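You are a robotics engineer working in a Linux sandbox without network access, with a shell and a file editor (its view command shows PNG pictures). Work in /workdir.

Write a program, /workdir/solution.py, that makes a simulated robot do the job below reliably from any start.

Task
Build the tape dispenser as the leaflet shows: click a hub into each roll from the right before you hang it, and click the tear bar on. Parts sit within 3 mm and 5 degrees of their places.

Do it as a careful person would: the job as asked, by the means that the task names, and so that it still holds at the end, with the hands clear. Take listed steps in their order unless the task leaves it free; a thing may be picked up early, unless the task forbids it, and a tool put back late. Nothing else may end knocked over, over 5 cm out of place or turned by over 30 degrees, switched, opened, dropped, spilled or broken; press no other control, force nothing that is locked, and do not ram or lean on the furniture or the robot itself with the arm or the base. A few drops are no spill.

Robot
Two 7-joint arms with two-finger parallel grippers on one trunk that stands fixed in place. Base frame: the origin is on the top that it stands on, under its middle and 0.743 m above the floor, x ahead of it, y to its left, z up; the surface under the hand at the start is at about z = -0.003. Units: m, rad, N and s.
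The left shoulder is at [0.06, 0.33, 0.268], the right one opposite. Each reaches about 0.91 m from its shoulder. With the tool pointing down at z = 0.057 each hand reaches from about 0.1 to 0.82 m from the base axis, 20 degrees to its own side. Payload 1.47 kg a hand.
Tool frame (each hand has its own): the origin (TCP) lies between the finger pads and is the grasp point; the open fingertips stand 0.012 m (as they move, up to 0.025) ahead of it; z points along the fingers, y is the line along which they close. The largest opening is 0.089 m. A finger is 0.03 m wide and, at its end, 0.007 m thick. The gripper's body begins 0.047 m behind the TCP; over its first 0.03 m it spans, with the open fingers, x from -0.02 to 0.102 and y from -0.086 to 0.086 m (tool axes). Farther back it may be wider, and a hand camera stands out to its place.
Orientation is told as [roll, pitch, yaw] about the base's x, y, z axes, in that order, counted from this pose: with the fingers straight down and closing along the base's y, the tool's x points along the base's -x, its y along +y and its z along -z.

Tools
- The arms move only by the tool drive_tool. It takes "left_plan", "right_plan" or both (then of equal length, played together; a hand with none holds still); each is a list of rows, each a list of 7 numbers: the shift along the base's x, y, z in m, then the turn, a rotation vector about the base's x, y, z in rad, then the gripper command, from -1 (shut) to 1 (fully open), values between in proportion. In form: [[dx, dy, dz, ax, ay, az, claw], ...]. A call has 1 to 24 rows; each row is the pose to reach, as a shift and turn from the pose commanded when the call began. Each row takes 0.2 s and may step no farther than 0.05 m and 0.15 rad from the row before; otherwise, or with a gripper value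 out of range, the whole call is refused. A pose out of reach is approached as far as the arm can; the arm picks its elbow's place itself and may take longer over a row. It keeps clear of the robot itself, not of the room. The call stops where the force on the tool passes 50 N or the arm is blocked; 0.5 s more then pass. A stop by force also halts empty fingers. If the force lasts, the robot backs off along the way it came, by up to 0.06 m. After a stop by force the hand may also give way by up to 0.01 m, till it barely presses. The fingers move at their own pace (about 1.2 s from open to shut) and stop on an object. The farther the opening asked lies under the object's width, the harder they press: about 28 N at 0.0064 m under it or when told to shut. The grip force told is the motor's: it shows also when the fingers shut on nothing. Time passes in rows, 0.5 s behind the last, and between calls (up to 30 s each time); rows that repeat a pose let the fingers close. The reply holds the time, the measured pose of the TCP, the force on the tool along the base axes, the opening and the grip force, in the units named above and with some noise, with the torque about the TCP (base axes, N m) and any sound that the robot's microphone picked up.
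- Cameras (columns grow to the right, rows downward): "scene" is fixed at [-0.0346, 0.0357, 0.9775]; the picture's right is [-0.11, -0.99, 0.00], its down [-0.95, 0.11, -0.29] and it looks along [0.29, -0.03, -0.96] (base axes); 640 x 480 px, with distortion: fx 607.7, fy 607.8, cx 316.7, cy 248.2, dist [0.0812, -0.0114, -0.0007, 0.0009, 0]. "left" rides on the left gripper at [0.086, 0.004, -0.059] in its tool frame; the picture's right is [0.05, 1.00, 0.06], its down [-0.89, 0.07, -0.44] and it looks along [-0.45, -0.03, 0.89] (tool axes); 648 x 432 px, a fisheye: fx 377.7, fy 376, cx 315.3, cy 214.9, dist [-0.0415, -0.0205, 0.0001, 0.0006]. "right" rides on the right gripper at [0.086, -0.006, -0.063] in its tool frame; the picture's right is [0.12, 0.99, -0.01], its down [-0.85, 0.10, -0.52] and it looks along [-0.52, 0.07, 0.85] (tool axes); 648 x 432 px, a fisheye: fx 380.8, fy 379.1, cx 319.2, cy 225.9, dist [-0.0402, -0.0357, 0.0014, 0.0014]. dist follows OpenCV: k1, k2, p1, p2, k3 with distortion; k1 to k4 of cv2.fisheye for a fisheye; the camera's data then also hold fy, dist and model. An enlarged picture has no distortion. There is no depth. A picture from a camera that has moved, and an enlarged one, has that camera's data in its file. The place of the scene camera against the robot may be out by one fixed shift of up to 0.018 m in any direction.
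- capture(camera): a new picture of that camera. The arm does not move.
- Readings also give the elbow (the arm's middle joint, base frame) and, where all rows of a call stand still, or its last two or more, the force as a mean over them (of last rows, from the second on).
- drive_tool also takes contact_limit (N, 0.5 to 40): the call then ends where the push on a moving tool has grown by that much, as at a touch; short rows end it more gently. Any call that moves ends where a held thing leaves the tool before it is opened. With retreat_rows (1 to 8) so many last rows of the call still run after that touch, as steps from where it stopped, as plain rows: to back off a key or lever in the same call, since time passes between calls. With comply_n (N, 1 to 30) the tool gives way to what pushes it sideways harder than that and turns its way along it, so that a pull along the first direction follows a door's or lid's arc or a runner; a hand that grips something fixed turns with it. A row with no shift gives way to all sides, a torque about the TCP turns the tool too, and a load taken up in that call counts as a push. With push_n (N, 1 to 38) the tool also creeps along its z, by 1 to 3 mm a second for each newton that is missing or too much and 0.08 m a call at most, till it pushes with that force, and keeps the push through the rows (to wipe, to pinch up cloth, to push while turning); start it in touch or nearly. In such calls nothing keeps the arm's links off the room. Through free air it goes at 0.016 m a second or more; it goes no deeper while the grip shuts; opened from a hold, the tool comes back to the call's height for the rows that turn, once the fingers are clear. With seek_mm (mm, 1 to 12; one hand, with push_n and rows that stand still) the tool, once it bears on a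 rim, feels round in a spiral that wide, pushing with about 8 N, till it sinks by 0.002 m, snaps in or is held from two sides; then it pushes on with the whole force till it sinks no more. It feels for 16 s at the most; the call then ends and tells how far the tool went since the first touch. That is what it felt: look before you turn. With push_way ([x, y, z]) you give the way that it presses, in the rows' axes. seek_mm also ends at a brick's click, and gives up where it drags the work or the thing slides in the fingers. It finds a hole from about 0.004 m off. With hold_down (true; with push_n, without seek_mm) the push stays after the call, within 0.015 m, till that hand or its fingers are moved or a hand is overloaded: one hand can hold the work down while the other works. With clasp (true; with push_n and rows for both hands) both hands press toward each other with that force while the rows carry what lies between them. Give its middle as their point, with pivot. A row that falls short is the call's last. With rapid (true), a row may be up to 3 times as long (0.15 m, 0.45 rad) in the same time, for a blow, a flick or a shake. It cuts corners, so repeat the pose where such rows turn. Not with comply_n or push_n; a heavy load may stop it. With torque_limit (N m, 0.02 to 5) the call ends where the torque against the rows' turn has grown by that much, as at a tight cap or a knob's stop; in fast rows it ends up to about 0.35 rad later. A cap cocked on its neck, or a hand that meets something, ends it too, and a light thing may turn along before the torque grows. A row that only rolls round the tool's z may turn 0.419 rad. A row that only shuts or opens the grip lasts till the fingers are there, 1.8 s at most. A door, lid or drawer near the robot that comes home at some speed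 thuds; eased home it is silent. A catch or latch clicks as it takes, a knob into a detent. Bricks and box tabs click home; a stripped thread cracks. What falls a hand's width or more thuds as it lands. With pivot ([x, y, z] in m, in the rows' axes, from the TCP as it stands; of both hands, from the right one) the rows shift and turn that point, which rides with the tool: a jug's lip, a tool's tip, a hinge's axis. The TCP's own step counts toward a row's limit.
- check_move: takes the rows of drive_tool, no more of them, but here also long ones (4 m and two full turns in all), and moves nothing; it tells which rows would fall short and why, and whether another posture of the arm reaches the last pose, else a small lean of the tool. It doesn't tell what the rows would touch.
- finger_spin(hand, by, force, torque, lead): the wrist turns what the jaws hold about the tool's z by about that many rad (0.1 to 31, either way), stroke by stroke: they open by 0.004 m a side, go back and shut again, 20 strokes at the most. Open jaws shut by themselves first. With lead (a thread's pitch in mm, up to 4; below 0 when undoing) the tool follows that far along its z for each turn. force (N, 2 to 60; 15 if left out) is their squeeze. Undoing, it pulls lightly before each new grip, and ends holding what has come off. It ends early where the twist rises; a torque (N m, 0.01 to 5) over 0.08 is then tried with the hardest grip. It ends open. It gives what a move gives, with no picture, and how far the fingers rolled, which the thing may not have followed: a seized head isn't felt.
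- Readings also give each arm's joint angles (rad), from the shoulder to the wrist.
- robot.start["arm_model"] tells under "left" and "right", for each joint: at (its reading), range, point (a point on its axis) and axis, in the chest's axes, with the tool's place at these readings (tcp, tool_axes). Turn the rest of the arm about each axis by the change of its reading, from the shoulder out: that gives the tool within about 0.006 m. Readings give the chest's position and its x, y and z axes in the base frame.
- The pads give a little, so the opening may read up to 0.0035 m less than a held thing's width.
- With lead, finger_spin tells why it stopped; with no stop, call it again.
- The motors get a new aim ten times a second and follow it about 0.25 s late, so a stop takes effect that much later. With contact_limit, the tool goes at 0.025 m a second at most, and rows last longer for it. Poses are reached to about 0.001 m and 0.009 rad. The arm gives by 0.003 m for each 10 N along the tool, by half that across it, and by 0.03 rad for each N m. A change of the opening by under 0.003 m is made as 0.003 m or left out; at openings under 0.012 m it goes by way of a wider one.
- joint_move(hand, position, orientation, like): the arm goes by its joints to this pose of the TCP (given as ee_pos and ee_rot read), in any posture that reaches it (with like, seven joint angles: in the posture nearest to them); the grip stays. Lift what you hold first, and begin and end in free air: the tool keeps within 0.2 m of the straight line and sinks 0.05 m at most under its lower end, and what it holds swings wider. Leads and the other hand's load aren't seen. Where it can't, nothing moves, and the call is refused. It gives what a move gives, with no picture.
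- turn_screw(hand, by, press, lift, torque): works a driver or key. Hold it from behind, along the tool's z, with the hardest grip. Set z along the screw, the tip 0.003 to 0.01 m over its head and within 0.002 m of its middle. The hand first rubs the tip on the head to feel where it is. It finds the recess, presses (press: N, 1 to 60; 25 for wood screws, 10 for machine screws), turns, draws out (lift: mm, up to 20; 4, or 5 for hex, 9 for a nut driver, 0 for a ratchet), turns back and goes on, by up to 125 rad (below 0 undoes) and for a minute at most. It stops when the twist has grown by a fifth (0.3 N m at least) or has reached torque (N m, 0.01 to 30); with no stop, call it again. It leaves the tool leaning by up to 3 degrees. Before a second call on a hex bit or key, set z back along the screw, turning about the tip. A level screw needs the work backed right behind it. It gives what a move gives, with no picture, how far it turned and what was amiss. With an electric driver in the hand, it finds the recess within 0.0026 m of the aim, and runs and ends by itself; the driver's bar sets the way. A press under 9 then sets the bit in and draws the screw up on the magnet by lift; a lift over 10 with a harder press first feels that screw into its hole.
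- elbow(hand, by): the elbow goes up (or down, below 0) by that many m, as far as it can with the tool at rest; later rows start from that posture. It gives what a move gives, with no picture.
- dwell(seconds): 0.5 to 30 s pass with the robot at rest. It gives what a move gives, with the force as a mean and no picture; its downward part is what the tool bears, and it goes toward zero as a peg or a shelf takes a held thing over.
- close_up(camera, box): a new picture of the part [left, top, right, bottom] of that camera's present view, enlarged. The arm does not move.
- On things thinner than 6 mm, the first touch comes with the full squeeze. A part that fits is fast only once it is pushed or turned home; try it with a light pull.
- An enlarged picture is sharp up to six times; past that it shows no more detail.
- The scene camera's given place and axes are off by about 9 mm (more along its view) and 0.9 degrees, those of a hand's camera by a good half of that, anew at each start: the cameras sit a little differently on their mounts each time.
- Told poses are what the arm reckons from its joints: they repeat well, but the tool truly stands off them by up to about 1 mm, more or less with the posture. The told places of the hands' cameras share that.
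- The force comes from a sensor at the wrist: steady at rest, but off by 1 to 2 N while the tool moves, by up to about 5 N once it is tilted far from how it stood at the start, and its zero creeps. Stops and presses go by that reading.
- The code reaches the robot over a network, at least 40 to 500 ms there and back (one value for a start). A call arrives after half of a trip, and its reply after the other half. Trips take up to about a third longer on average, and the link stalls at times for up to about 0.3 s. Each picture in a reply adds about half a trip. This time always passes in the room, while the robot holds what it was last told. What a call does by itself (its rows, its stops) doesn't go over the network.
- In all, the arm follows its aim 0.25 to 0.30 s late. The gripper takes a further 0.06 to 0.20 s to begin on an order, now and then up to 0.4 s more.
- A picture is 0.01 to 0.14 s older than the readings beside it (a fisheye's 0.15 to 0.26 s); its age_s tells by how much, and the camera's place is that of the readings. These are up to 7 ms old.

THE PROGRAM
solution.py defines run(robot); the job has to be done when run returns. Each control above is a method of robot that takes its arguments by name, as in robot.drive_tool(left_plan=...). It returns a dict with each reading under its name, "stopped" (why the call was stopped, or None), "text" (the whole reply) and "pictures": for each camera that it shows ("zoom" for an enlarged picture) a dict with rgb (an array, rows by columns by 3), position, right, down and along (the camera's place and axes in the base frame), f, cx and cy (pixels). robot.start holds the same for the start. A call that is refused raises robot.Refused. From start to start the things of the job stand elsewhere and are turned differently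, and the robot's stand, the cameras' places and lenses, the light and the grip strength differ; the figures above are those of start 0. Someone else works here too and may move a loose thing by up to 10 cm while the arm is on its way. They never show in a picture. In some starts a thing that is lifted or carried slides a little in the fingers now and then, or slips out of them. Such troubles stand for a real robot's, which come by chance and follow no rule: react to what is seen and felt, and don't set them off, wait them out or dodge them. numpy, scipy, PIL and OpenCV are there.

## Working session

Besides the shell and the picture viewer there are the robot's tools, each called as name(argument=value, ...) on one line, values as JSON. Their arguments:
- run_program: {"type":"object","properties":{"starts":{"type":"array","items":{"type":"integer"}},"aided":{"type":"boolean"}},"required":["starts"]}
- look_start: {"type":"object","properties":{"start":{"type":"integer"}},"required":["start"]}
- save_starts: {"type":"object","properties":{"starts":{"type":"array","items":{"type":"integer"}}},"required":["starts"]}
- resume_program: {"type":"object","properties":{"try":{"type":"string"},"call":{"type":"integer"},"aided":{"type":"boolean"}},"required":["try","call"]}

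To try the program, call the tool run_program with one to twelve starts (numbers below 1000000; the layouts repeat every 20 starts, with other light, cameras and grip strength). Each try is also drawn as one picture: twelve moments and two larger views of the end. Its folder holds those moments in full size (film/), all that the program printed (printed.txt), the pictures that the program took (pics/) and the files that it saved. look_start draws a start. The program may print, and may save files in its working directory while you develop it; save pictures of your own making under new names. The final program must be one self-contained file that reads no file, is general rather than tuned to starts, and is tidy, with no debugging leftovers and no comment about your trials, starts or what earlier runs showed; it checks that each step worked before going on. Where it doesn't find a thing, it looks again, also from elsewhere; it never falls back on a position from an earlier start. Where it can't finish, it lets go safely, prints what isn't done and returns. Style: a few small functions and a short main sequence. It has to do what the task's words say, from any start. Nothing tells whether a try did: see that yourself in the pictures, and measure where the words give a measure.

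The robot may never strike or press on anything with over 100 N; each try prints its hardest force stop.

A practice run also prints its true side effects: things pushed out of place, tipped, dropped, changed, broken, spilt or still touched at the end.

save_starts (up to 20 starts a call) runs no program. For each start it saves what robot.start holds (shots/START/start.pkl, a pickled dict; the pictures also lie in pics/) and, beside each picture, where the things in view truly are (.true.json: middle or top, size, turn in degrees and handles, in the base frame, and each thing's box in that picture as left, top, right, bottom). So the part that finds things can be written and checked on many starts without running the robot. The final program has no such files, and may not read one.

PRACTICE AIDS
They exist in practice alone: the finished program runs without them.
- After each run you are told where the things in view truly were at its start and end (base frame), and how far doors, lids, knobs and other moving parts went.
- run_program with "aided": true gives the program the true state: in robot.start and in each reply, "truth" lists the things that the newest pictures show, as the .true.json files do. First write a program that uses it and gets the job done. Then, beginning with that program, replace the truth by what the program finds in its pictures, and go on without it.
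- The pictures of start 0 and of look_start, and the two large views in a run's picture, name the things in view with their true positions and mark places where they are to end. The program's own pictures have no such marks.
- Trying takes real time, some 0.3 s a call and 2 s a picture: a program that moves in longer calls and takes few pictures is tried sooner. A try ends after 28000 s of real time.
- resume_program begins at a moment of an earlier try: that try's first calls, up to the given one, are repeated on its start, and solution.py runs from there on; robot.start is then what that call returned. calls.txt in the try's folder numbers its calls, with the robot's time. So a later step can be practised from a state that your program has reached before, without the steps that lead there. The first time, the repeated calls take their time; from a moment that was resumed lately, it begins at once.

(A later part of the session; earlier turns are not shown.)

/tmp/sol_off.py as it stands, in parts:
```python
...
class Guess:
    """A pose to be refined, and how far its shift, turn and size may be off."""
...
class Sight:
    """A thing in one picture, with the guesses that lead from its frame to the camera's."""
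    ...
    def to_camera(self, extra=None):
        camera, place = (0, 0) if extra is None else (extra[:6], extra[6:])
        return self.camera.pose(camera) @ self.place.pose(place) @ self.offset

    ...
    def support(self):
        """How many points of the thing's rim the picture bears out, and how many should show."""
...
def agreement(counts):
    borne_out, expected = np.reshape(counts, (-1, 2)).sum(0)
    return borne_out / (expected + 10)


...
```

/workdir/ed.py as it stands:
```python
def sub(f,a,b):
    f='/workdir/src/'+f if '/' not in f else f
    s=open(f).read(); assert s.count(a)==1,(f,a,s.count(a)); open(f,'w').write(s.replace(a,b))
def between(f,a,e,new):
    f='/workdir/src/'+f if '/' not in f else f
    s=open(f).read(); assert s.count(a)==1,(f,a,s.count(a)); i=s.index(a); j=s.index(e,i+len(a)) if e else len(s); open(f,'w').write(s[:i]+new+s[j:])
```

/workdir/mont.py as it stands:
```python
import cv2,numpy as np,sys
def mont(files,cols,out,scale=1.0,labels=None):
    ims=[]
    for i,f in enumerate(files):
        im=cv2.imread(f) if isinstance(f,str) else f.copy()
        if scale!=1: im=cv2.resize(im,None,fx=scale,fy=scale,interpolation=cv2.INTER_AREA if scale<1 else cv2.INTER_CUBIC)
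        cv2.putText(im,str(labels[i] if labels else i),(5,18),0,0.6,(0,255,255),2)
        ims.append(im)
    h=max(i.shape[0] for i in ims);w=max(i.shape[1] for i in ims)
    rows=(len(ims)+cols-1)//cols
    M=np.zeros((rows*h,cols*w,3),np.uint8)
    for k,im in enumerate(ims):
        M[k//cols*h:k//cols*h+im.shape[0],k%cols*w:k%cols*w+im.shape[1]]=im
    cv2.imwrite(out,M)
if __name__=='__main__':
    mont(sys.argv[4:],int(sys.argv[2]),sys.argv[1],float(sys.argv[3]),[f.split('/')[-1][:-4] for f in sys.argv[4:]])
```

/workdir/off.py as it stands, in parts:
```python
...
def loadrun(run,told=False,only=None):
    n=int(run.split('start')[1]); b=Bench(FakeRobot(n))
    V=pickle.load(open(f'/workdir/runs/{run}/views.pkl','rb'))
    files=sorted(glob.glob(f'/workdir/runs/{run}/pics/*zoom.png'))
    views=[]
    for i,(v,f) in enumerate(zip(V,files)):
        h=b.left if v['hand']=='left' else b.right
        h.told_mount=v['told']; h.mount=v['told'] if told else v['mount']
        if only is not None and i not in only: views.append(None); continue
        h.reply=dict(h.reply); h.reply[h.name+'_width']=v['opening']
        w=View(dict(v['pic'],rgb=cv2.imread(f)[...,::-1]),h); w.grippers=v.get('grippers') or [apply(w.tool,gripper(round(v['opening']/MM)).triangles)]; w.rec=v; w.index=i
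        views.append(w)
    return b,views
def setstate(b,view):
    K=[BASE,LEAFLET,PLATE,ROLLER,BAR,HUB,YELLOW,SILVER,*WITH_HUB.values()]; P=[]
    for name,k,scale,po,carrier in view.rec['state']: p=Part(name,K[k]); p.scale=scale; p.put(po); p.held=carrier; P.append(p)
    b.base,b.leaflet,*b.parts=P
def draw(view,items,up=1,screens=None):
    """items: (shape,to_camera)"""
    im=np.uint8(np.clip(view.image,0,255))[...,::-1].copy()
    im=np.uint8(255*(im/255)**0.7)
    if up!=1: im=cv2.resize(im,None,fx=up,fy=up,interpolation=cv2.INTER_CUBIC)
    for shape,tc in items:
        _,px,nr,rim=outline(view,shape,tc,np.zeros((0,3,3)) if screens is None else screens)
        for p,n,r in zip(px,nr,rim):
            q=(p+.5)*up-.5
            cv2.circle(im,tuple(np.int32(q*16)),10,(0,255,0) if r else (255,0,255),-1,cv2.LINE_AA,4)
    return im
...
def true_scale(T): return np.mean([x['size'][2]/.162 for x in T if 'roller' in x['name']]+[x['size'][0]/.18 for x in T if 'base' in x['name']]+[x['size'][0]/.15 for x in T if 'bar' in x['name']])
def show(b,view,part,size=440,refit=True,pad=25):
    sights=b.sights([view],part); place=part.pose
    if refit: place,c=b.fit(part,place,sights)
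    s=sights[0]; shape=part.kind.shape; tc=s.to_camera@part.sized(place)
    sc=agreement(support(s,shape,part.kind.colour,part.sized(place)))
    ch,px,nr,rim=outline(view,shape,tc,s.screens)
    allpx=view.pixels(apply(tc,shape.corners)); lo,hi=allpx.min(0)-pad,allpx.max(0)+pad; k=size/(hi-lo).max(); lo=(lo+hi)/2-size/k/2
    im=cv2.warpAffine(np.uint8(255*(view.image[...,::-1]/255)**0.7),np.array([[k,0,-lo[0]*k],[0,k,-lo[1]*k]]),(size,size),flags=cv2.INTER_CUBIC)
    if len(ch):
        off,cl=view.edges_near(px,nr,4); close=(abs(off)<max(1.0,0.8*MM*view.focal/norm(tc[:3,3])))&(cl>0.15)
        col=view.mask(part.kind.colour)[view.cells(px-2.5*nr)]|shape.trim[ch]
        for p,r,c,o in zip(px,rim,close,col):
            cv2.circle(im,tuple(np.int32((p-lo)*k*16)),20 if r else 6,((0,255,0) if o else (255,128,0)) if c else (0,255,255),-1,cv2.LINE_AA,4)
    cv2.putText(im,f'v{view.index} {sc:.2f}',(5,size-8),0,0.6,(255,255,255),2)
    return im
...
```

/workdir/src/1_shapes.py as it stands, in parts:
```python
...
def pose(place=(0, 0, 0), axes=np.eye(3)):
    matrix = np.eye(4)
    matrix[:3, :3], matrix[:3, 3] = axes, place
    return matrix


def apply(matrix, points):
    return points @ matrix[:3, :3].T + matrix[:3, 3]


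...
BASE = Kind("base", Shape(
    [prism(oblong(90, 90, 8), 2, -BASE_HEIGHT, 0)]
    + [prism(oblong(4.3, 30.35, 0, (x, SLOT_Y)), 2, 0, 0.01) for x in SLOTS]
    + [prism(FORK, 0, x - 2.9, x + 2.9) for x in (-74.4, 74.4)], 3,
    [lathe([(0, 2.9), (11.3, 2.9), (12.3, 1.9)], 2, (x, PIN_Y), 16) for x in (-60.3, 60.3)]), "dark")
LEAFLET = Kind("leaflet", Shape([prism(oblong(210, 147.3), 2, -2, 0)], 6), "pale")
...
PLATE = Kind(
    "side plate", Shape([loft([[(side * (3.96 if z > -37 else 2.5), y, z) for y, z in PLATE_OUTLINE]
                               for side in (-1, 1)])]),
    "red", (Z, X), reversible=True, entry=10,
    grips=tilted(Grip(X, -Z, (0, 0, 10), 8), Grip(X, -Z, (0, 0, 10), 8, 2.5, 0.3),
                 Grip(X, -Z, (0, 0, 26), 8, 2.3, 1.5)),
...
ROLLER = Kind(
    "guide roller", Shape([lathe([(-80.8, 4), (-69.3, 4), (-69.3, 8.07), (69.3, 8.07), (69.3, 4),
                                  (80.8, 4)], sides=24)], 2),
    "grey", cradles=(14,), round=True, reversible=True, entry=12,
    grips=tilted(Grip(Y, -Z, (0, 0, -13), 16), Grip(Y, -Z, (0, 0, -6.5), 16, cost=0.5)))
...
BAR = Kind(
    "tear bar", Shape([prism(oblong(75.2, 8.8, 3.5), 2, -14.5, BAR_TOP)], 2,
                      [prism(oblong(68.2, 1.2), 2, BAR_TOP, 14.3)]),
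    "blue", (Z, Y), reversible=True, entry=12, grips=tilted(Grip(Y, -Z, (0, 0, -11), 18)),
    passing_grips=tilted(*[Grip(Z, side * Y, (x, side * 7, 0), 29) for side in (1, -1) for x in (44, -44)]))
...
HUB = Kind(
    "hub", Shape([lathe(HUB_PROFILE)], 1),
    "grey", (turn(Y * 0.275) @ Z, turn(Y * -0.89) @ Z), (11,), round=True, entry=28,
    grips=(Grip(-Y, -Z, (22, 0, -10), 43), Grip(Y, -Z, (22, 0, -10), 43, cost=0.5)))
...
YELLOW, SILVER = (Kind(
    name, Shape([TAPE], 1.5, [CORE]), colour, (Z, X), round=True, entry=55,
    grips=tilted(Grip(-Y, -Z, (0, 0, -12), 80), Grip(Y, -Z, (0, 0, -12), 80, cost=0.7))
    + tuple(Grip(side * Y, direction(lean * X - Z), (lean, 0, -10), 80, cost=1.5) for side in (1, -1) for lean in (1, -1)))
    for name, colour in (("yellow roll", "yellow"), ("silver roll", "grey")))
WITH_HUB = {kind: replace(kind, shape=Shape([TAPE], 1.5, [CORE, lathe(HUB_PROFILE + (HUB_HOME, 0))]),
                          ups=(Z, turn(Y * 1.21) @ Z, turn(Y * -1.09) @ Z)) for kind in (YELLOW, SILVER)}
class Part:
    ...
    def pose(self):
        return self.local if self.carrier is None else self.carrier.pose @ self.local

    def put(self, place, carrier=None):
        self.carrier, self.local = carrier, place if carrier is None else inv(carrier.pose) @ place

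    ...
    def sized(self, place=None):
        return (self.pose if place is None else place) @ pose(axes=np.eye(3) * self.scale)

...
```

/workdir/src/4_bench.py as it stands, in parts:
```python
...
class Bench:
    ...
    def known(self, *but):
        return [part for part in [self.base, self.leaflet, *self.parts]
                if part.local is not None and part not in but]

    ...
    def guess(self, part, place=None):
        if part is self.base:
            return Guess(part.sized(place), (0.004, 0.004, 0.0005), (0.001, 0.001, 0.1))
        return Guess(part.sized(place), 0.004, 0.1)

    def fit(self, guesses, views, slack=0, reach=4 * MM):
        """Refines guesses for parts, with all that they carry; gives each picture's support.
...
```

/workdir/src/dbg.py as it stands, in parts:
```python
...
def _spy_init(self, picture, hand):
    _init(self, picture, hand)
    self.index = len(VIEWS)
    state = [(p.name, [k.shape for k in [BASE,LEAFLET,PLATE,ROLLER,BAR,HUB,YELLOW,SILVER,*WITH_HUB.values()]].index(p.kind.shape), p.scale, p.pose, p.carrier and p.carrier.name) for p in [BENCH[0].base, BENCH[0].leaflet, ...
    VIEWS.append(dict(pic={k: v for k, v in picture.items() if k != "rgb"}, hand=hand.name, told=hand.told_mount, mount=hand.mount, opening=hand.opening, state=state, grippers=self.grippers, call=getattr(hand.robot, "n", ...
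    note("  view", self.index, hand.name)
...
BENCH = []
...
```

run_program(starts=[5,0])

```text
start 5: the program ran to its end; ended at 1170 s after 669 calls; force stops 0; side effects: none; picture: runs/019_start5/film.png
truly, at the start (base frame, m): tape dispenser base middle [0.355, -0.066, 0.016], turned 104.0 degrees; side plate middle [0.387, 0.277, 0.034], turned 78.0 degrees; side plate middle [0.395, 0.244, 0.034], turned 77.0 degrees; side plate middle [0.385, 0.198, 0.034], turned 77.0 degrees; side plate middle [0.374, 0.153, 0.034], turned 77.0 degrees; guide roller middle [0.307, 0.239, 0.014], turned -13.0 degrees; silver reflective tape roll middle [0.449, -0.216, 0.037], turned 8.0 degrees; yellow reflective tape roll middle [0.342, -0.23, 0.037], turned 8.0 degrees; tear bar middle [0.265, 0.255, 0.013], turned 80.0 degrees; tape hub middle [0.463, -0.313, 0.025], turned 8.0 degrees; tape hub middle [0.356, -0.327, 0.025], turned 8.0 degrees; reflective tape tray middle [0.403, -0.274, 0.011], turned -82.0 degrees; dispenser parts tray middle [0.33, 0.234, 0.006], turned -103.0 degrees; tape dispenser leaflet middle [0.623, -0.011, 0.126], turned -79.0 degrees; small orange t-shirt middle [0.423, 0.557, 0.029], its own corners (two of the hem, then the upper outer ends) [[0.395, 0.544, -0.001], [0.423, 0.54, -0.001], [0.499, 0.483, -0.001], [0.396, 0.655, -0.001]], the middle of its top edge [0.462, 0.592, 0.0], 20% lying open; ironing tub middle [0.336, 0.547, 0.032], turned -82.0 degrees
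truly, at the end (base frame, m): tape dispenser base middle [0.353, -0.064, 0.016], turned 104.0 degrees; side plate middle [0.333, -0.131, 0.035], turned 104.0 degrees; side plate middle [0.323, -0.093, 0.035], turned 104.0 degrees; side plate middle [0.297, -0.017, 0.041], turned 105.0 degrees; side plate middle [0.314, -0.053, 0.035], turned 104.0 degrees; guide roller middle [0.382, -0.056, 0.031], turned -166.0 degrees; silver reflective tape roll middle [0.449, -0.216, 0.037], turned 8.0 degrees; yellow reflective tape roll middle [0.342, -0.23, 0.037], turned 8.0 degrees; tear bar middle [0.419, -0.047, 0.024], turned 105.0 degrees; tape hub middle [0.463, -0.312, 0.025], turned 7.0 degrees; tape hub middle [0.449, -0.214, 0.037], turned 8.0 degrees; reflective tape tray middle [0.403, -0.274, 0.011], turned -82.0 degrees; tape dispenser leaflet middle [0.623, -0.011, 0.126], turned -79.0 degrees
Setback: the side plate does not go into its place.
Setback: the side plate does not go into its place.
Setback: the side plate does not go into its place.
Setback: the side plate does not go into its place.
Setback: the side plate does not go into its place.
Setback: the side plate does not go into its place.
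Setback: the tear bar does not sit in its place.
Setback: the hub is not in the hand as it should be.
Setback: the hub is not in the hand as it should be.
Setback: the hub is not in the hand as it should be.
Setback: no hand gets there.
Setback: no hand gets there.
Setback: no hand gets there.
Setback: no hand gets there.
Setback: no hand gets there.
Setback: no hand gets there.
Setback: no hand gets there.
Setback: no hand gets there.
Not done: silver roll, hub of the yellow roll, yellow roll
real 1625 cpu 103

start 0: the program ran to its end; ended at 446 s after 280 calls; force stops 0; side effects: none; picture: runs/019_start0/film.png
truly, at the start (base frame, m): tape dispenser base middle [0.278, -0.043, 0.021], turned 19.0 degrees; side plate middle [0.371, 0.329, 0.04], turned 88.0 degrees; side plate middle [0.36, 0.26, 0.04], turned 96.0 degrees; side plate middle [0.367, 0.231, 0.04], turned 88.0 degrees; side plate middle [0.367, 0.167, 0.04], turned 88.0 degrees; guide roller middle [0.279, 0.259, 0.019], turned 178.0 degrees; silver reflective tape roll middle [0.356, -0.219, 0.042], turned 7.0 degrees; yellow reflective tape roll middle [0.243, -0.232, 0.042], turned 7.0 degrees; tear bar middle [0.231, 0.257, 0.017], turned 84.0 degrees; tape hub middle [0.368, -0.321, 0.029], turned -173.0 degrees; tape hub middle [0.255, -0.334, 0.029], turned 7.0 degrees; tape dispenser leaflet middle [0.561, -0.001, 0.13], turned -91.0 degrees; dispenser parts tray middle [0.304, 0.258, 0.01], turned -92.0 degrees; reflective tape tray middle [0.306, -0.279, 0.015], turned -83.0 degrees; small orange t-shirt middle [0.478, 0.537, 0.032], its own corners (two of the hem, then the upper outer ends) [[0.448, 0.53, 0.002], [0.474, 0.52, 0.002], [0.539, 0.45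, 0.002], [0.469, 0.638, 0.002]], the middle of its top edge [0.522, 0.564, 0.003], 20% lying open; ironing tub middle [0.39, 0.543, 0.034], turned -93.0 degrees
truly, at the end (base frame, m): tape dispenser base middle [0.278, -0.043, 0.021], turned 19.0 degrees; side plate middle [0.207, -0.028, 0.041], turned 19.0 degrees; side plate middle [0.325, 0.016, 0.047], turned 20.0 degrees; side plate middle [0.287, 0.0, 0.041], turned 19.0 degrees; side plate middle [0.246, -0.015, 0.041], turned 19.0 degrees; guide roller middle [0.288, -0.073, 0.036], turned 109.0 degrees; silver reflective tape roll middle [0.356, -0.219, 0.042], turned 6.0 degrees; yellow reflective tape roll middle [0.243, -0.232, 0.042], turned 6.0 degrees; tear bar middle [0.302, -0.11, 0.029], turned 19.0 degrees; tape hub middle [0.368, -0.322, 0.029], turned -173.0 degrees; tape hub middle [0.255, -0.335, 0.029], turned 6.0 degrees; reflective tape tray middle [0.306, -0.279, 0.015], turned -84.0 degrees; tape dispenser leaflet middle [0.561, -0.001, 0.13], turned -91.0 degrees; dispenser parts tray middle [0.304, 0.258, 0.01], turned -92.0 degrees
Setback: the right hand did not arrive: out of reach.
Setback: the right hand did not arrive: stopped in row 14 (right hand): the arm was blocked; the commanded pose is now the measured one.
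Setback: the left hand did not arrive: out of reach.
Setback: the left hand did not arrive: out of reach.
Setback: the left hand did not arrive: out of reach.
Setback: the right hand did not arrive: stopped in row 4 (right hand): the arm was blocked; the commanded pose is now the measured one.
Setback: the right hand did not arrive: stopped in row 4 (right hand): the arm was blocked; the commanded pose is now the measured one.
Setback: the right hand did not arrive: stopped in row 2 (left hand): the arm was blocked (arm near the other arm); the commanded pose is now the measured one.
Setback: the right hand did not arrive: stopped in row 2 (left hand): the arm was blocked (arm near the other arm); the commanded pose is now the measured one.
Not done: hub of the silver roll, silver roll, hub of the yellow roll, yellow roll
real 587 cpu 73
```

```bash
cd /workdir; grep -v "^  " runs/019_start0/log.txt | grep -v "^fits\|^KEYS" | cut -c1-200 | sed -n 1,130p
```

```text
calibrate left [0.955 0.878 0.539 0.478] [1.898 2.528 -2.161] [-9.696 -11.029 8.298] [1.076 1.026 0.913]
calibrate right [0.950 0.947 0.274 0.478] [-3.115 3.618 4.802] [-3.754 -4.680 10.312] [0.959 1.055 0.990]
found side plate [0.367 0.231 0.042] [0.006 -0.004 0.975]
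found side plate [0.360 0.261 0.042] [0.026 -0 0.975]
found side plate [0.367 0.168 0.042] [0.004 0.004 0.975]
found side plate [0.371 0.329 0.042] [0.001 0.006 0.975]
found tear bar [0.231 0.258 0.018] [0.002 0.041 0.974]
found guide roller [0.279 0.260 0.017] [0.004 0.094 0.970]
found yellow roll [0.242 -0.231 0.044] [-0 -0.012 0.975]
found silver roll [0.355 -0.218 0.044] [0.007 0.024 0.975]
found hub [0.255 -0.334 0.029] [-0.012 -0.014 0.975]
found hub [0.369 -0.320 0.029] [-0.002 -0.023 0.975]
leaflet 0 0.606
STEP side plate 1
chose left 0.004 [0.371 0.329 0.076] [0.001 0.006 -0] 3.106
confirm side plate [0.761] [221] [1.264 -0.698 0.257 -14.121 -11.159 -8.555]
confirm side plate [0.823 0.939] [220 172] [-0.929 0.844 -0.114 14.408 6.739 4.311]
chose left 0 [0.206 -0.027 0.078] [-0 -0 0] 1.904
hold side plate 0.702 0.413 [-0.247 -0.429 0.394] [-0.099 -0.429 34.688] [-0.006 0.975 -0.002]
confirm base [0.795 0.783] [537 511] [0.981 -1.018 -0.592 0.045 0.528 -3.518]
compare [0.752 0.765] [708 652] [0.040 0.133 -0.140 -0.060 0.319 0.348] [-0.265 -0.281 0.084 -4.734 0.883 4.613]
off [0.545 -1.028 104.821] [0.004 -0.003 0.001]
hold side plate 0.722 0.530 [0.162 -0.224 0.269] [0.243 -0.310 34.874] [-0.002 0.975 -0.004]
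confirm base [0.749 0.920] [513 476] [0.060 -0.370 0.002 0.771 0.429 -0.293]
compare [0.722 0.904] [650 617] [0.042 0.116 -0.046 0.612 0.279 0.952] [0.084 -0.370 0.281 -2.020 -0.580 1.175]
off [-0.261 -0.026 0.105] [-0.007 -0 0.001]
SHORT side plate [0.016 -0.111 -0.442]
confirm base [0.768 0.834] [659 701] [-0.042 -0.080 0.026 0.282 0.216 1.732]
compare [0.779 0.830] [656 701] [-0.005 0.192 -0.065 -0.304 0.227 -1.470] [-0.219 0.184 -0.619 -1.909 2.265 4.386]
INSPECT side plate [0.268 0.037 -0.566] 0.367
confirm side plate [0.895 0.863] [170 218] [-0.034 0.087 0.081 1.201 1.069 0.674]
STEP side plate 2
chose left 0.017 [0.367 0.168 0.076] [0.004 0.004 -0] 3.115
confirm side plate [0.886] [220] [1.094 0.117 -0.414 0.274 -0.030 -2.018]
confirm side plate [0.854 0.945] [220 172] [0.194 -0.105 0.295 -3.744 -0.840 -2.561]
chose left 0.004 [0.246 -0.015 0.076] [-0.002 0.001 0] 1.902
hold side plate 0.706 0.553 [-0.703 -0.717 0.971] [-0.824 -0.717 34.213] [-0.005 0.975 -0.004]
confirm base [0.783 0.810] [632 697] [0.475 0.286 -0.103 0.404 -0.031 2.101]
compare [0.770 0.796] [806 840] [-0.161 0.094 -0.127 0.194 0.012 0.083] [-0.373 -0.053 -0.075 -8.734 0.302 4.794]
off [1.033 -0.322 104.295] [0.008 -0.007 0]
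hold side plate 0.722 0.528 [0.920 0.141 -0.664] [0.025 -0.207 33.625] [-0.002 0.975 -0.006]
confirm base [0.698 0.884] [468 588] [0.151 -0.892 0.163 -0.704 0.356 -2.117]
compare [0.706 0.865] [615 725] [-0.115 0.165 -0.038 -0.276 0.081 0.498] [-0.074 -0.095 0.085 1.871 0.788 0.714]
off [0.028 -0.186 0.526] [-0.005 0.007 0.002]
SHORT side plate [-0.134 -0.511 -0.126]
confirm base [0.798 0.882] [785 831] [-0.027 0.284 0.069 0.454 0.709 0.025]
compare [0.792 0.886] [792 835] [-0.070 0.089 -0.061 0.094 0.198 1.120] [-0.040 -0.081 -0.414 -0.657 0.426 -2.162]
INSPECT side plate [-0.011 0.143 -0.362] 0.193
confirm side plate [0.910 0.883] [169 211] [0.019 0.119 -0.076 0.714 1.161 1.018]
STEP side plate 3
chose left 0.303 [0.367 0.231 0.076] [0.006 -0.004 0] 3.101
confirm side plate [0.830] [220] [1.293 -0.783 0.039 -15.998 -2.024 -2.392]
confirm side plate [0.799 0.942] [220 172] [-0.062 0.857 0.231 12.757 8.122 3.288]
chose left 0.008 [0.288 -0.001 0.077] [0.001 0.003 -0] 1.904
hold side plate 0.695 0.616 [-0.565 -0.526 4.199] [-0.673 -0.526 38.528] [-0.003 0.975 0.002]
confirm base [0.758 0.826] [745 776] [0.122 0.106 -0.200 0.153 0.333 0.571]
compare [0.739 0.815] [916 916] [-0.171 0.101 -0.098 0.121 0.247 0.439] [0.276 0.013 -0.187 -10.954 -11.529 -11.606]
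off [0.102 -0.165 101.303] [-0.010 -0.017 -0.016]
hold side plate 0.715 0.669 [-0.121 0.430 -0.453] [-0.716 -0.362 38.262] [-0.002 0.975 -0.002]
confirm base [0.670 0.902] [434 696] [0.267 -0.338 0.068 -0.715 -0.263 -3.120]
compare [0.661 0.877] [562 838] [-0.140 0.136 -0.100 -0.304 -0.261 0.581] [-0.046 -0.229 0.090 -1.050 0.865 0.378]
off [-0.800 -0.592 0.417] [0.005 0.014 0.009]
SHORT side plate [0.013 -0.016 0.464]
confirm base [0.779 0.887] [747 957] [0.153 0.084 0.193 -0.101 0.540 1.451]
compare [0.785 0.891] [740 958] [-0.120 0.027 -0.024 -0.035 0.085 -0.315] [-0.197 0.202 -0.507 1.789 -0.754 3.090]
INSPECT side plate [0.028 -0.196 -0.482] 0.226
confirm side plate [0.901 0.823] [172 218] [0.128 -0.098 0.384 0.640 0.273 0.516]
STEP side plate 4
chose left 0.090 [0.360 0.260 0.077] [0.026 0.003 -0] -3.038
confirm side plate [0.853] [220] [0.922 -0.087 -0.871 -21.611 0.082 -4.079]
confirm side plate [0.807 0.872] [220 170] [0.670 -0.198 0.399 -1.765 -3.789 -2.211]
chose left 0.010 [0.327 0.013 0.077] [0.001 0.004 -0] 1.903
hold side plate 0.516 0.708 [-2.816 0.194 11.395] [-2.806 0.194 46.194] [0.006 0.975 -0.003]
confirm base [0.780 0.790] [915 902] [-0.302 0.165 -0.486 -0.226 0.276 2.676]
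compare [0.754 0.765] [1056 1094] [-0.099 0.044 -0.084 -0.127 0.214 0.165] [0.226 -0.690 -1.805 -58.798 -14.192 -4.859]
off [-0.299 0.306 92.938] [0.008 0.037 0.002]
hold side plate 0.737 0.396 [-0.789 -0.337 -1.882] [-2.867 -0.133 46.116] [0.004 0.975 -0.002]
confirm base [0.762 0.847] [694 837] [0.208 -0.112 0.337 -0.728 -0.055 -0.731]
compare [0.732 0.833] [791 978] [-0.048 -0.013 -0.076 -0.468 -0.114 0.512] [0.865 -1.462 0.888 -10.872 -9.250 -11.668]
off [-2.347 -0.062 2.433] [-0.010 0.032 -0.005]
hold side plate 0.706 0.412 [-1.435 0.563 0.724] [-2.607 0.096 46.009] [0.005 0.975 -0.001]
confirm base [0.768 0.855] [709 812] [-0.088 -0.141 -0.209 -0.622 -0.248 0.551]
compare [0.755 0.834] [789 958] [-0.019 0.029 -0.062 -0.398 -0.178 0.311] [0.880 -1.071 0.802 -7.616 -8.245 -13.526]
off [-0.408 0.289 0.698] [-0.002 0.006 0.004]
SHORT side plate [0.729 -0.235 2.092]
confirm base [0.731 0.848] [1072 1072] [0.325 0.359 0.269 0.047 0.015 0.159]
compare [0.747 0.833] [1057 1069] [-0.087 -0.143 -0.038 0.063 0.021 -0.969] [-0.897 1.838 -0.529 -74.272 -23.651 11.321]
INSPECT side plate [0.148 -2.201 -0.492] 4.525
confirm side plate [0.420 0.680] [165 220] [-0.011 0.027 1.339 -0.166 -1.133 2.127]
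STEP guide roller
chose right 2.018 [0.279 0.260 0.029] [0.004 -0 0] -1.609
confirm guide roller [0.854] [189] [-0.184 -1.383 1.940 -6.923 -29.607 3.170]
confirm guide roller [0.825 0.881] [190 184] [0.540 0.447 0.747 6.188 89.678 -1.205]
chose right 1.227 [0.291 -0.076 0.048] [0.330 0.115 -0] -2.808
hold guide roller 0.688 0.672 [-0.704 -0.770 2.443] [-0.443 -0.770 14.258] [-0.974 -0.002 -0.031]
confirm base [0.785 0.704] [951 806] [-0.085 -0.484 -0.314 0.774 -0.906 -0.361]
compare [0.758 0.711] [1139 943] [-0.036 -0.054 -0.074 0.570 -0.505 -0.394] [-0.146 0.087 -0.845 -10.781 -14.703 -2.517]
off [-0.450 32.154 81.135] [-0.003 0.014 0.006]
hold guide roller 0.732 0.732 [0.741 0.443 0.650] [0.183 -0.158 15.746] [-0.975 0.004 -0.001]
confirm base [0.754 0.697] [980 726] [0.364 -0.265 0.310 0.498 -0.482 0.727]
compare [0.760 0.715] [1089 855] [-0.099 -0.016 -0.077 0.309 -0.242 -0.343] [-0.215 -0.033 -0.253 -47.235 -15.506 -1.486]
off [0.034 -0.412 -1.411] [-0.003 -0.026 0.008]
SHORT guide roller [-0.076 0.016 0.426]
confirm base [0.745 0.716] [1029 1153] [0.057 0.144 -0.205 -0.578 -0.332 0.431]
compare [0.752 0.716] [1017 1155] [-0.155 0.017 -0.054 -0.027 -0.110 0.189] [-0.090 -0.163 0.160 -44.056 -15.305 -1.042]
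INSPECT guide roller [0.002 0.108 0.265] 0.074
confirm guide roller [0.536 0.784] [96 181] [0.129 -0.014 0.191 -44.132 -17.252 -0.157]
STEP tear bar
reach right [0.231 0.258 0.032] right hand would fall short: row 3 (row 3: the arm would meet the other arm; short by 0.021 m and 0.07 rad; another posture of the arm reaches the last pose)
reach left [0.230 0.246 0.035] left hand would fall short: row 3, 4 (row 3: the arm would meet the robot's body; short by 0.098 m and 0.349 rad; another posture of the arm reaches the last pose)
chose right 1.951 [0.232 0.264 0.034] [-0.242 0.066 0] -1.665
PRINT Setback: the right hand did not arrive: out of reach.
reach right [0.231 0.258 0.032] right hand would fall short: row 2, 3 (row 2: the arm would meet the other arm; short by 0.105 m and 0.384 rad; another posture of the arm reaches the last pose)
chose left 1.623 [0.230 0.246 0.035] [0.504 -0.011 0] -1.681
confirm tear bar [0.805] [330] [0.797 -0.881 0.633 -10.282 -49.982 -1.320]
confirm tear bar [0.803 0.968] [330 302] [-0.312 0.162 -0.080 -1.352 0.141 1.449]
chose left 0.387 [0.292 -0.114 0.046] [0.162 -0.467 0] -2.806
hold tear bar 0.869 0.869 [-0.728 -0.247 -2.473] [1.148 -0.247 17.620] [-0.880 -0.005 -0.419]
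confirm base [0.581 0.721] [828 1098] [-0.404 0.537 0.671 -0.099 1.403 -0.690]
compare [0.542 0.756] [997 1390] [-0.038 -0.087 0.089 -0.022 0.772 0.346] [-0.275 -0.187 0.204 -2.192 -8.016 -0.285]
off [-42.754 0.074 85.595] [-0.008 -0.058 -0.006]
hold tear bar 0.895 0.913 [0.262 -0.181 0.621] [1.223 -0.342 17.909] [-0.877 -0.003 -0.427]
confirm base [0.584 0.704] [580 976] [0.222 0.109 -0.289 -0.281 0.604 -0.617]
compare [0.516 0.751] [779 1277] [-0.046 -0.072 -0.009 0.016 0.087 0.338] [-0.117 -0.104 0.153 -0.209 -4.303 0.001]
off [-0.732 0.667 -0.527] [-0.016 0.012 0.002]
SHORT tear bar [-1.007 0.410 14.104]
SOUGHT tear bar [-1.333 0.387 3.799]
CLICK tear bar True 26.662
confirm base [0.727 0.727] [1439 1555] [-0.069 -0.130 0.536 -0.534 -0.119 -1.267]
compare [0.736 0.723] [1431 1558] [-0.023 -0.001 -0.097 0.111 0.018 0.707] [-0.825 0.334 -0.031 11.826 2.354 -0.571]
```

View /workdir/runs/019_start0/film.png

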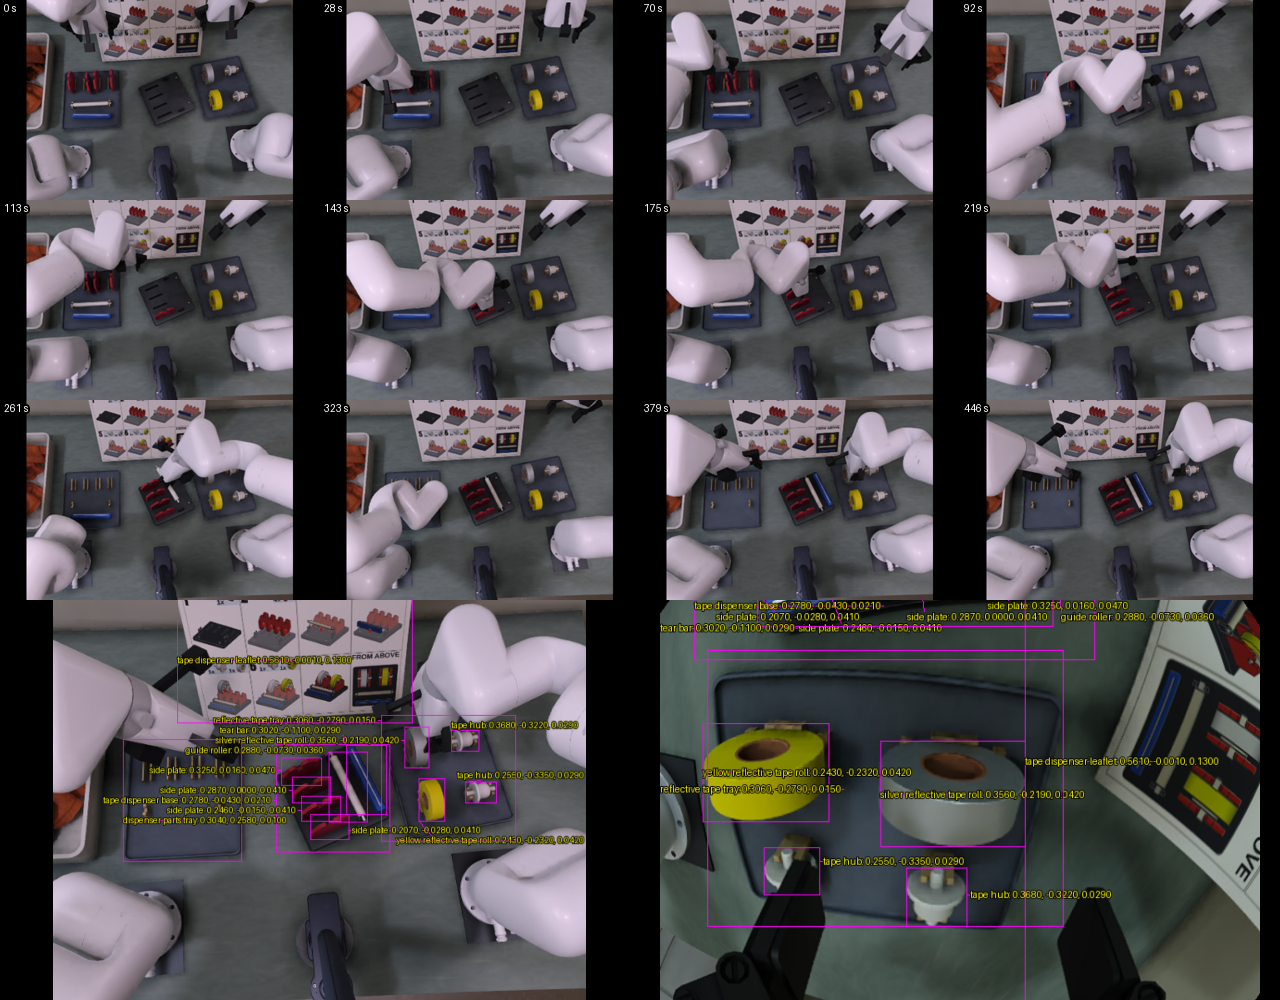

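```bash
cd /workdir && python3 - <<'E'
from ed import *
between('/workdir/off.py','def setstate(b,view):','def draw(','''def setstate(b,view):
    K=[BASE,LEAFLET,PLATE,ROLLER,BAR,HUB,YELLOW,SILVER,*WITH_HUB.values()]; P=[]
    for name,k,scale,po,carrier in view.rec['state']: p=Part(K[k]); p.scale=scale; p.put(po); p.held=carrier; P.append(p)
    b.base,b.leaflet,*b.parts=P; b.room=view.rec.get('room')
''')
between('/workdir/off.py','def show(b,view','    ch,px','''def show(b,view,part,size=440,refit=True,pad=25):
    g=b.guess(part); shape=part.kind.shape
    if refit: b.fit({part:g},[view])
    others=[apply(t.sized(),t.kind.shape.triangles) for t in b.known(part)]
    s=Sight(view,part.kind,Guess(view.from_world,0,0),g,pose(),apply(view.from_world,np.vstack(view.grippers+others))); tc=s.to_camera()
    sc=agreement(s.support())
''')
sub('/workdir/off.py',"h.told_mount=v['told'];","h.told_mount=v['told']; h.balance=v.get('balance',1.0);")
sub('dbg.py','opening=hand.opening, state=state,','opening=hand.opening, state=state, balance=hand.balance, room=BENCH[0].room,')
E
sed -n '/STEP side plate 4/,/STEP guide/p' runs/019_start0/log.txt | grep "^  " | cut -c1-170; sed -n '/STEP hub/,$p' runs/019_start0/log.txt | grep -v "^fits\|^KEYS\|^END" | cut -c1-250 | head -60
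```

```text
  #112 l 190.200 [365.500 199.100 146.300] [-0.028 0 -3.032] F [0.0, 0.3, 0.0] w 88.300 q [0.0, -0.4, 0.4, 2.6, 0.2, 0.9, 0.4] 
  view 32 left
  #114 l 191.800 [360.300 260.800 114.700] [-0.005 -0.004 -3.040] F [0.2, 0.4, 0.1] w 88.300 q [-0.0, -0.4, 0.3, 2.8, 0.1, 0.8, 0.2] 
  view 33 left
  #116 l 194.200 [360.400 260.600 114.800] [-0.005 -0.002 -3.040] F [0.0, 0.3, 0.2] w 17.900 q [-0.0, -0.4, 0.3, 2.8, 0.1, 0.8, 0.2] 
  #117 l 195.400 [361 260.500 107] [-0.005 -0.002 -3.047] F [0.3, 0.3, 0.2] w 17.900 q [-0.0, -0.4, 0.3, 2.8, 0.1, 0.7, 0.2] 
  #118 l 197.900 [361.300 260.500 76.800] [-0.005 0 -3.038] F [0.2, 0.3, -0.2] w 17.900 q [-0.1, -0.3, 0.3, 2.8, 0.1, 0.6, 0.2] {'contact_limit': 6}
  #119 l 199.600 [361.300 260.500 76.800] [-0.005 0 -3.038] F [0.5, 0.4, 0.0] w 8 q [-0.1, -0.3, 0.3, 2.8, 0.1, 0.6, 0.2] 
  #120 l 201.100 [361.100 260.700 101.400] [-0.005 0 -3.038] F [0.3, 0.3, -0.7] w 8 q [-0.0, -0.3, 0.3, 2.8, 0.1, 0.7, 0.2] 
  #122 l 204.700 [326.700 12.400 205.500] [0.003 -0.001 1.906] F [0.3, 0.5, -0.7] w 8 q [0.4, -0.2, 0.5, 2.3, 0.1, 1.0, -0.4] 
  #123 l 205.500 [326.800 12.800 205.500] [0.003 -0.001 1.908] F [0.3, 0.5, -0.6] w 8 q [0.4, -0.2, 0.5, 2.3, 0.1, 1.0, -0.4] 
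  view 34 right
  view 35 left
  #126 l 207.700 [326.400 13.200 206.500] [-0.002 0.033 1.908] F [0.4, 0.2, -0.5] w 8 q [0.4, -0.2, 0.5, 2.3, 0.1, 1.0, -0.5] 
  #127 l 212.300 [326.200 12.700 112.500] [-0.002 0.033 1.908] F [0.3, 0.1, -0.2] w 8 q [0.4, -0.0, 0.5, 2.4, 0.0, 0.7, -0.4] {'contact_limit': 8}
  view 36 right
  view 37 left
  #130 l 214.400 [325.700 15 112.800] [0.007 0.071 1.920] F [0.5, 0.2, -0.5] w 8 q [0.4, -0.1, 0.5, 2.5, 0.1, 0.6, -0.4] 
  #131 l 215.400 [325.700 15.100 110.400] [0.007 0.071 1.920] F [0.4, 0.1, -0.3] w 8 q [0.4, -0.0, 0.5, 2.5, 0.1, 0.6, -0.4] {'contact_limit': 8}
  view 38 right
  view 39 left
  #134 l 217.700 [325.700 15.900 99.400] [0.012 0.080 1.923] F [0.3, 0.3, -0.3] w 8 q [0.4, -0.0, 0.5, 2.5, 0.1, 0.6, -0.4] 
  #135 l 219 [324.700 14.500 100.900] [0.009 0.073 1.916] F [0.2, -0.1, -0.4] w 8 q [0.4, -0.0, 0.5, 2.5, 0.1, 0.6, -0.4] 
  #136 l 220.200 [325.800 15.200 99.500] [0.005 0.077 1.911] F [0.4, 0.1, -0.5] w 8 q [0.4, -0.0, 0.5, 2.5, 0.1, 0.6, -0.4] 
  #137 l 222.500 [325.900 15.600 89] [0.009 0.084 1.918] F [0.6, 0.4, 0.8] w 8 q [0.4, 0.0, 0.5, 2.5, 0.1, 0.6, -0.4] {'contact_limit': 8} stopped in row 9 (left hand): t
  #138 l 223.900 [325.900 15.500 89] [0.009 0.084 1.918] F [0.2, 0.2, 0.2] w 17.900 q [0.4, 0.0, 0.5, 2.5, 0.1, 0.6, -0.4] 
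  #139 l 225.600 [324.100 21.500 159.200] [0.009 0.084 1.918] F [0.5, 0.1, -0.6] w 17.900 q [0.4, -0.2, 0.4, 2.5, 0.2, 0.8, -0.5] 
  #140 l 227.800 [324.200 21.500 159.100] [0.009 0.084 1.918] F [0.4, 0.1, -0.7] w 89 q [0.4, -0.2, 0.4, 2.5, 0.2, 0.8, -0.5] 
  view 40 right
  view 41 left
STEP hub of the silver roll
  #234 l 371.900 [289.500 149.500 299.100] [0.377 0.057 -2.971] F [0.6, 0.3, -0.3] w 89 q [0.6, -0.9, -0.1, 2.7, 0.2, 1.1, 0.7] 
chose right 0 [0.355 -0.218 0.048] [0.007 0.001 -0] -1.453
  #237 r 375.500 [421 -229.900 182.400] [-0.061 0.078 -1.892] F [-0.2, 0.1, -0.5] w 89 q [0.2, -0.3, -0.0, 2.4, 0.1, 1.0, -1.1] 
  #238 r 377.400 [415.100 -211.700 145.800] [-0.004 0.009 -1.454] F [-0.2, 0.1, -0.6] w 89 q [0.3, -0.2, 0.0, 2.5, 0.0, 0.8, -1.4] 
  view 58 right
confirm silver roll [0.925] [309] [0.333 -0.217 0.484 -15.992 59.260 0.468]
  #240 r 379 [355.400 -218.600 107.500] [0 0 -1.454] F [0.0, 0.1, -0.6] w 89 q [0.3, -0.3, 0.0, 2.8, 0.0, 0.7, -1.3] 
  view 59 right
confirm silver roll [0.924 0.914] [309 314] [-0.665 0.400 -0.767 -4.667 25.182 -0.690]
  #242 r 380.500 [355.600 -218.500 107.600] [0 0 -1.452] F [-0.2, 0.1, -0.6] w 89 q [0.3, -0.3, 0.0, 2.7, 0.0, 0.7, -1.3] 
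  #243 r 381.700 [355.300 -217.600 98.600] [-0.002 0 -1.455] F [-0.3, 0.1, -0.5] w 89 q [0.3, -0.3, 0.0, 2.8, 0.0, 0.7, -1.3] 
  #244 r 385.200 [355.400 -217.200 47.800] [-0.002 0 -1.455] F [-0.3, 0.1, -0.5] w 89 q [0.3, -0.1, 0.0, 2.8, 0.0, 0.5, -1.3] {'contact_limit': 6}
  #245 r 387 [355.300 -217.300 48.100] [0.001 -0.005 -1.456] F [0.0, 0.3, -0.3] w 78.100 q [0.3, -0.1, 0.0, 2.8, 0.0, 0.5, -1.3] 
  #246 r 388.400 [354.200 -217.800 72.900] [0 -0.005 -1.456] F [-0.2, 0.3, -1.6] w 78.100 q [0.3, -0.2, 0.0, 2.8, 0.0, 0.6, -1.3] 
  #247 r 392.100 [371.300 -347.100 234.100] [-0.213 0.080 -2.651] F [-0.3, -0.1, -1.4] w 78.100 q [-0.0, -0.5, -0.2, 2.5, 0.2, 1.2, -0.7] 
  #248 r 395.600 [390.400 -495.200 299.200] [-0.283 -0.422 2.319] F [-0.4, -0.2, -1.5] w 78.100 q [-0.3, -0.1, -0.4, 1.9, 0.3, 1.7, 0.2]  the right wrist leant on something, up to 18 N stops so far: 1 stopped in row 14 (right hand): the arm was block
PRINT Setback: the right hand did not arrive: stopped in row 14 (right hand): the arm was blocked; the commanded pose is now the measured one.
  #249 r 396.800 [390.300 -494.900 299.200] [-0.283 -0.421 2.319] F [-0.5, -0.1, -1.4] w 78.100 q [-0.3, -0.1, -0.4, 1.9, 0.3, 1.7, 0.2]  stops so far: 1
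  #250 r 398.500 [391.200 -493.400 301.200] [-0.284 -0.431 2.313] F [-0.7, 0.0, -1.3] w 78.100 q [-0.3, -0.1, -0.4, 1.9, 0.3, 1.7, 0.2]  the right wrist leant on something, up to 36 N hardest press of base, trunk or arm so far: 36 N stops so far: 1
chose left 1.457 [0.253 -0.312 0.043] [-0.012 -0.001 0] 1.690
  #252 r 400.300 [391.200 -493.400 301.200] [-0.284 -0.431 2.313] F [-0.7, -0.1, -1.5] w 78.100 q [-0.3, -0.1, -0.4, 1.9, 0.3, 1.7, 0.2]  the right wrist leant on something, up to 35 N hardest press of base, trunk or arm so far: 36 N stops so far: 1
  #253 l 403.500 [215.500 -206.800 182.700] [0.026 0.094 2.080] F [0.4, 0.6, -0.1] w 89 q [1.0, 0.3, 0.3, 1.9, -0.1, 0.9, 0.3]  left hand out of reach, approached as far as the arm can: row 13 (row 13: the arm would meet the other arm; short by 0.021
PRINT Setback: the left hand did not arrive: out of reach.
  #254 r 404.700 [391.300 -493.500 301.100] [-0.284 -0.431 2.313] F [-0.5, -0.1, -1.4] w 78.100 q [-0.3, -0.1, -0.4, 1.9, 0.3, 1.7, 0.2]  the right wrist leant on something, up to 35 N hardest press of base, trunk or arm so far: 36 N stops so far: 1
  #255 r 406.400 [391.300 -493.500 301.100] [-0.284 -0.431 2.313] F [-0.6, 0.0, -1.4] w 78.100 q [-0.3, -0.1, -0.4, 1.9, 0.3, 1.7, 0.2]  the right wrist leant on something, up to 34 N hardest press of base, trunk or arm so far: 36 N stops so far: 1
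chose left 1.457 [0.253 -0.312 0.043] [-0.012 -0.001 0] 1.690
  #257 r 408.100 [391.300 -493.500 301.100] [-0.284 -0.431 2.313] F [-0.5, -0.1, -1.3] w 78.100 q [-0.3, -0.1, -0.4, 1.9, 0.3, 1.7, 0.2]  the right wrist leant on something, up to 34 N hardest press of base, trunk or arm so far: 36 N stops so far: 1
  #258 l 409.200 [216 -206.500 183.300] [0.026 0.096 2.082] F [0.4, 0.7, -0.2] w 89 q [1.0, 0.3, 0.3, 1.9, -0.1, 0.9, 0.3]  left hand out of reach, approached as far as the arm can: row 2 (row 2: the arm would meet the other arm; short by 0.03 m and 
PRINT Setback: the left hand did not arrive: out of reach.
  #259 r 410.400 [391.300 -493.500 301.100] [-0.284 -0.431 2.313] F [-0.6, -0.2, -1.3] w 78.100 q [-0.3, -0.1, -0.4, 1.9, 0.3, 1.7, 0.2]  the right wrist leant on something, up to 34 N hardest press of base, trunk or arm so far: 36 N stops so far: 1
  #260 r 412.100 [391.300 -493.500 301.100] [-0.284 -0.431 2.313] F [-0.6, -0.1, -1.4] w 78.100 q [-0.3, -0.1, -0.4, 1.9, 0.3, 1.7, 0.2]  the right wrist leant on something, up to 34 N hardest press of base, trunk or arm so far: 36 N stops so far: 1
chose left 1.457 [0.253 -0.312 0.043] [-0.012 -0.001 0] 1.690
  #262 r 413.900 [391.300 -493.500 301.100] [-0.284 -0.431 2.313] F [-0.5, -0.2, -1.3] w 78.100 q [-0.3, -0.1, -0.4, 1.9, 0.3, 1.7, 0.2]  the right wrist leant on something, up to 34 N hardest press of base, trunk or arm so far: 36 N stops so far: 1
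  #263 l 414.900 [216 -206.500 183.300] [0.026 0.096 2.082] F [0.4, 0.7, -0.1] w 89 q [1.0, 0.3, 0.3, 1.9, -0.1, 0.9, 0.3]  left hand out of reach, approached as far as the arm can: row 2 (row 2: the arm would meet the other arm; short by 0.03 m and 
PRINT Setback: the left hand did not arrive: out of reach.
  #264 r 416.100 [391.300 -493.500 301.100] [-0.284 -0.431 2.313] F [-0.4, -0.2, -1.4] w 78.100 q [-0.3, -0.1, -0.4, 1.9, 0.3, 1.7, 0.2]  the right wrist leant on something, up to 34 N hardest press of base, trunk or arm so far: 36 N stops so far: 1
  #265 r 417.600 [374.700 -493.900 298.800] [-0.251 -0.442 2.230] F [-0.4, 0.0, -1.3] w 78.100 q [-0.3, -0.1, -0.4, 2.0, 0.3, 1.7, 0.3]  the right wrist leant on something, up to 34 N hardest press of base, trunk or arm so far: 36 N stops so far: 2 s
PRINT Setback: the right hand did not arrive: stopped in row 4 (right hand): the arm was blocked; the commanded pose is now the measured one.
  #266 r 418.800 [374.700 -493.800 298.600] [-0.251 -0.443 2.230] F [-0.5, -0.1, -1.6] w 78.100 q [-0.3, -0.1, -0.4, 2.0, 0.3, 1.7, 0.3]  hardest press of base, trunk or arm so far: 36 N stops so far: 2
  #267 r 420.300 [362.300 -493.900 299.500] [-0.230 -0.447 2.175] F [-0.4, -0.1, -1.5] w 78.100 q [-0.3, -0.2, -0.4, 2.0, 0.3, 1.6, 0.3]  the right wrist leant on something, up to 15 N hardest press of base, trunk or arm so far: 36 N stops so far: 3 
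PRINT Setback: the right hand did not arrive: stopped in row 4 (right hand): the arm was blocked; the commanded pose is now the measured one.
  #268 r 421.500 [362.400 -493.800 299.500] [-0.230 -0.447 2.175] F [-0.4, -0.1, -1.4] w 78.100 q [-0.3, -0.2, -0.4, 2.0, 0.3, 1.6, 0.3]  hardest press of base, trunk or arm so far: 36 N stops so far: 3
  #269 r 422.700 [362.300 -493.800 299.100] [-0.230 -0.447 2.175] F [-0.3, -0.2, -1.4] w 78.100 q [-0.3, -0.2, -0.4, 2.0, 0.3, 1.6, 0.3]  the right wrist leant on something, up to 5 N hardest press of base, trunk or arm so far: 36 N stops so far: 4 s
PRINT Setback: the right hand did not arrive: stopped in row 2 (left hand): the arm was blocked (arm near the other arm); the commanded pose is now the measured one.
  #270 r 423.900 [362.300 -493.800 299.100] [-0.230 -0.447 2.175] F [-0.4, -0.3, -1.3] w 78.100 q [-0.3, -0.2, -0.4, 2.0, 0.3, 1.6, 0.3]  hardest press of base, trunk or arm so far: 36 N stops so far: 4
  #271 r 425.100 [362.500 -493.700 298.500] [-0.230 -0.449 2.175] F [-0.5, -0.1, -1.2] w 78.100 q [-0.3, -0.2, -0.4, 2.0, 0.3, 1.6, 0.3]  the right wrist leant on something, up to 9 N hardest press of base, trunk or arm so far: 36 N stops so far: 5 s
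PRINT Setback: the right hand did not arrive: stopped in row 2 (left hand): the arm was blocked (arm near the other arm); the commanded pose is now the measured one.
PRINT Not done: hub of the silver roll, silver roll, hub of the yellow roll, yellow roll
  #272 r 426.300 [362.600 -493.500 298.600] [-0.230 -0.447 2.175] F [-0.5, 0.0, -1.3] w 78.100 q [-0.3, -0.2, -0.4, 2.0, 0.3, 1.6, 0.3]  hardest press of base, trunk or arm so far: 36 N stops so far: 5
  #273 l 429.800 [289.700 150.200 299.100] [0.344 0.370 2.555] F [0.5, 0.6, -0.1] w 89 q [0.7, -1.0, -0.2, 2.7, 0.2, 1.1, -0.2]  hardest press of base, trunk or arm so far: 36 N stops so far: 5
  #274 elbow left [-0.119 0.442 0.478]
  #275 r 434.300 [358.900 -343.800 233.600] [-0.213 0.077 -2.702] F [-0.3, -0.1, -1.4] w 78.100 q [-0.0, -0.6, -0.2, 2.5, 0.1, 1.2, -0.6]  hardest press of base, trunk or arm so far: 36 N stops so far: 5
  #276 r 437.700 [354.900 -217.400 98.500] [0 -0.003 -1.454] F [-0.1, 0.3, -1.5] w 77.400 q [0.4, -0.3, -0.0, 2.8, -0.0, 0.7, -1.3]  hardest press of base, trunk or arm so far: 36 N stops so far: 5
  #277 r 441.800 [355.400 -216.500 55] [0 -0.002 -1.454] F [-0.6, 1.4, -1.0] w 77.400 q [0.4, -0.1, -0.0, 2.8, -0.0, 0.5, -1.3] {'contact_limit': 5} hardest press of base, trunk or arm so far: 36 N stops so far: 5 stopped in row 18 (right hand): the 
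  #278 r 443.500 [355.300 -217.600 55.100] [0 -0.002 -1.456] F [0.0, 0.3, -0.6] w 87 q [0.4, -0.2, -0.0, 2.8, -0.0, 0.5, -1.3]  hardest press of base, trunk or arm so far: 36 N stops so far: 5
  #279 r 445.100 [355.400 -217.300 125.300] [0 -0.002 -1.456] F [0.1, 0.0, -0.6] w 87 q [0.4, -0.4, -0.0, 2.7, -0.0, 0.8, -1.3]  hardest press of base, trunk or arm so far: 36 N stops so far: 5
  #280 r 446.200 [355.200 -217.400 147.400] [0 -0.002 -1.456] F [-0.1, 0.2, -0.6] w 87 q [0.4, -0.4, -0.0, 2.7, -0.0, 0.9, -1.3]  hardest press of base, trunk or arm so far: 36 N stops so far: 5
```

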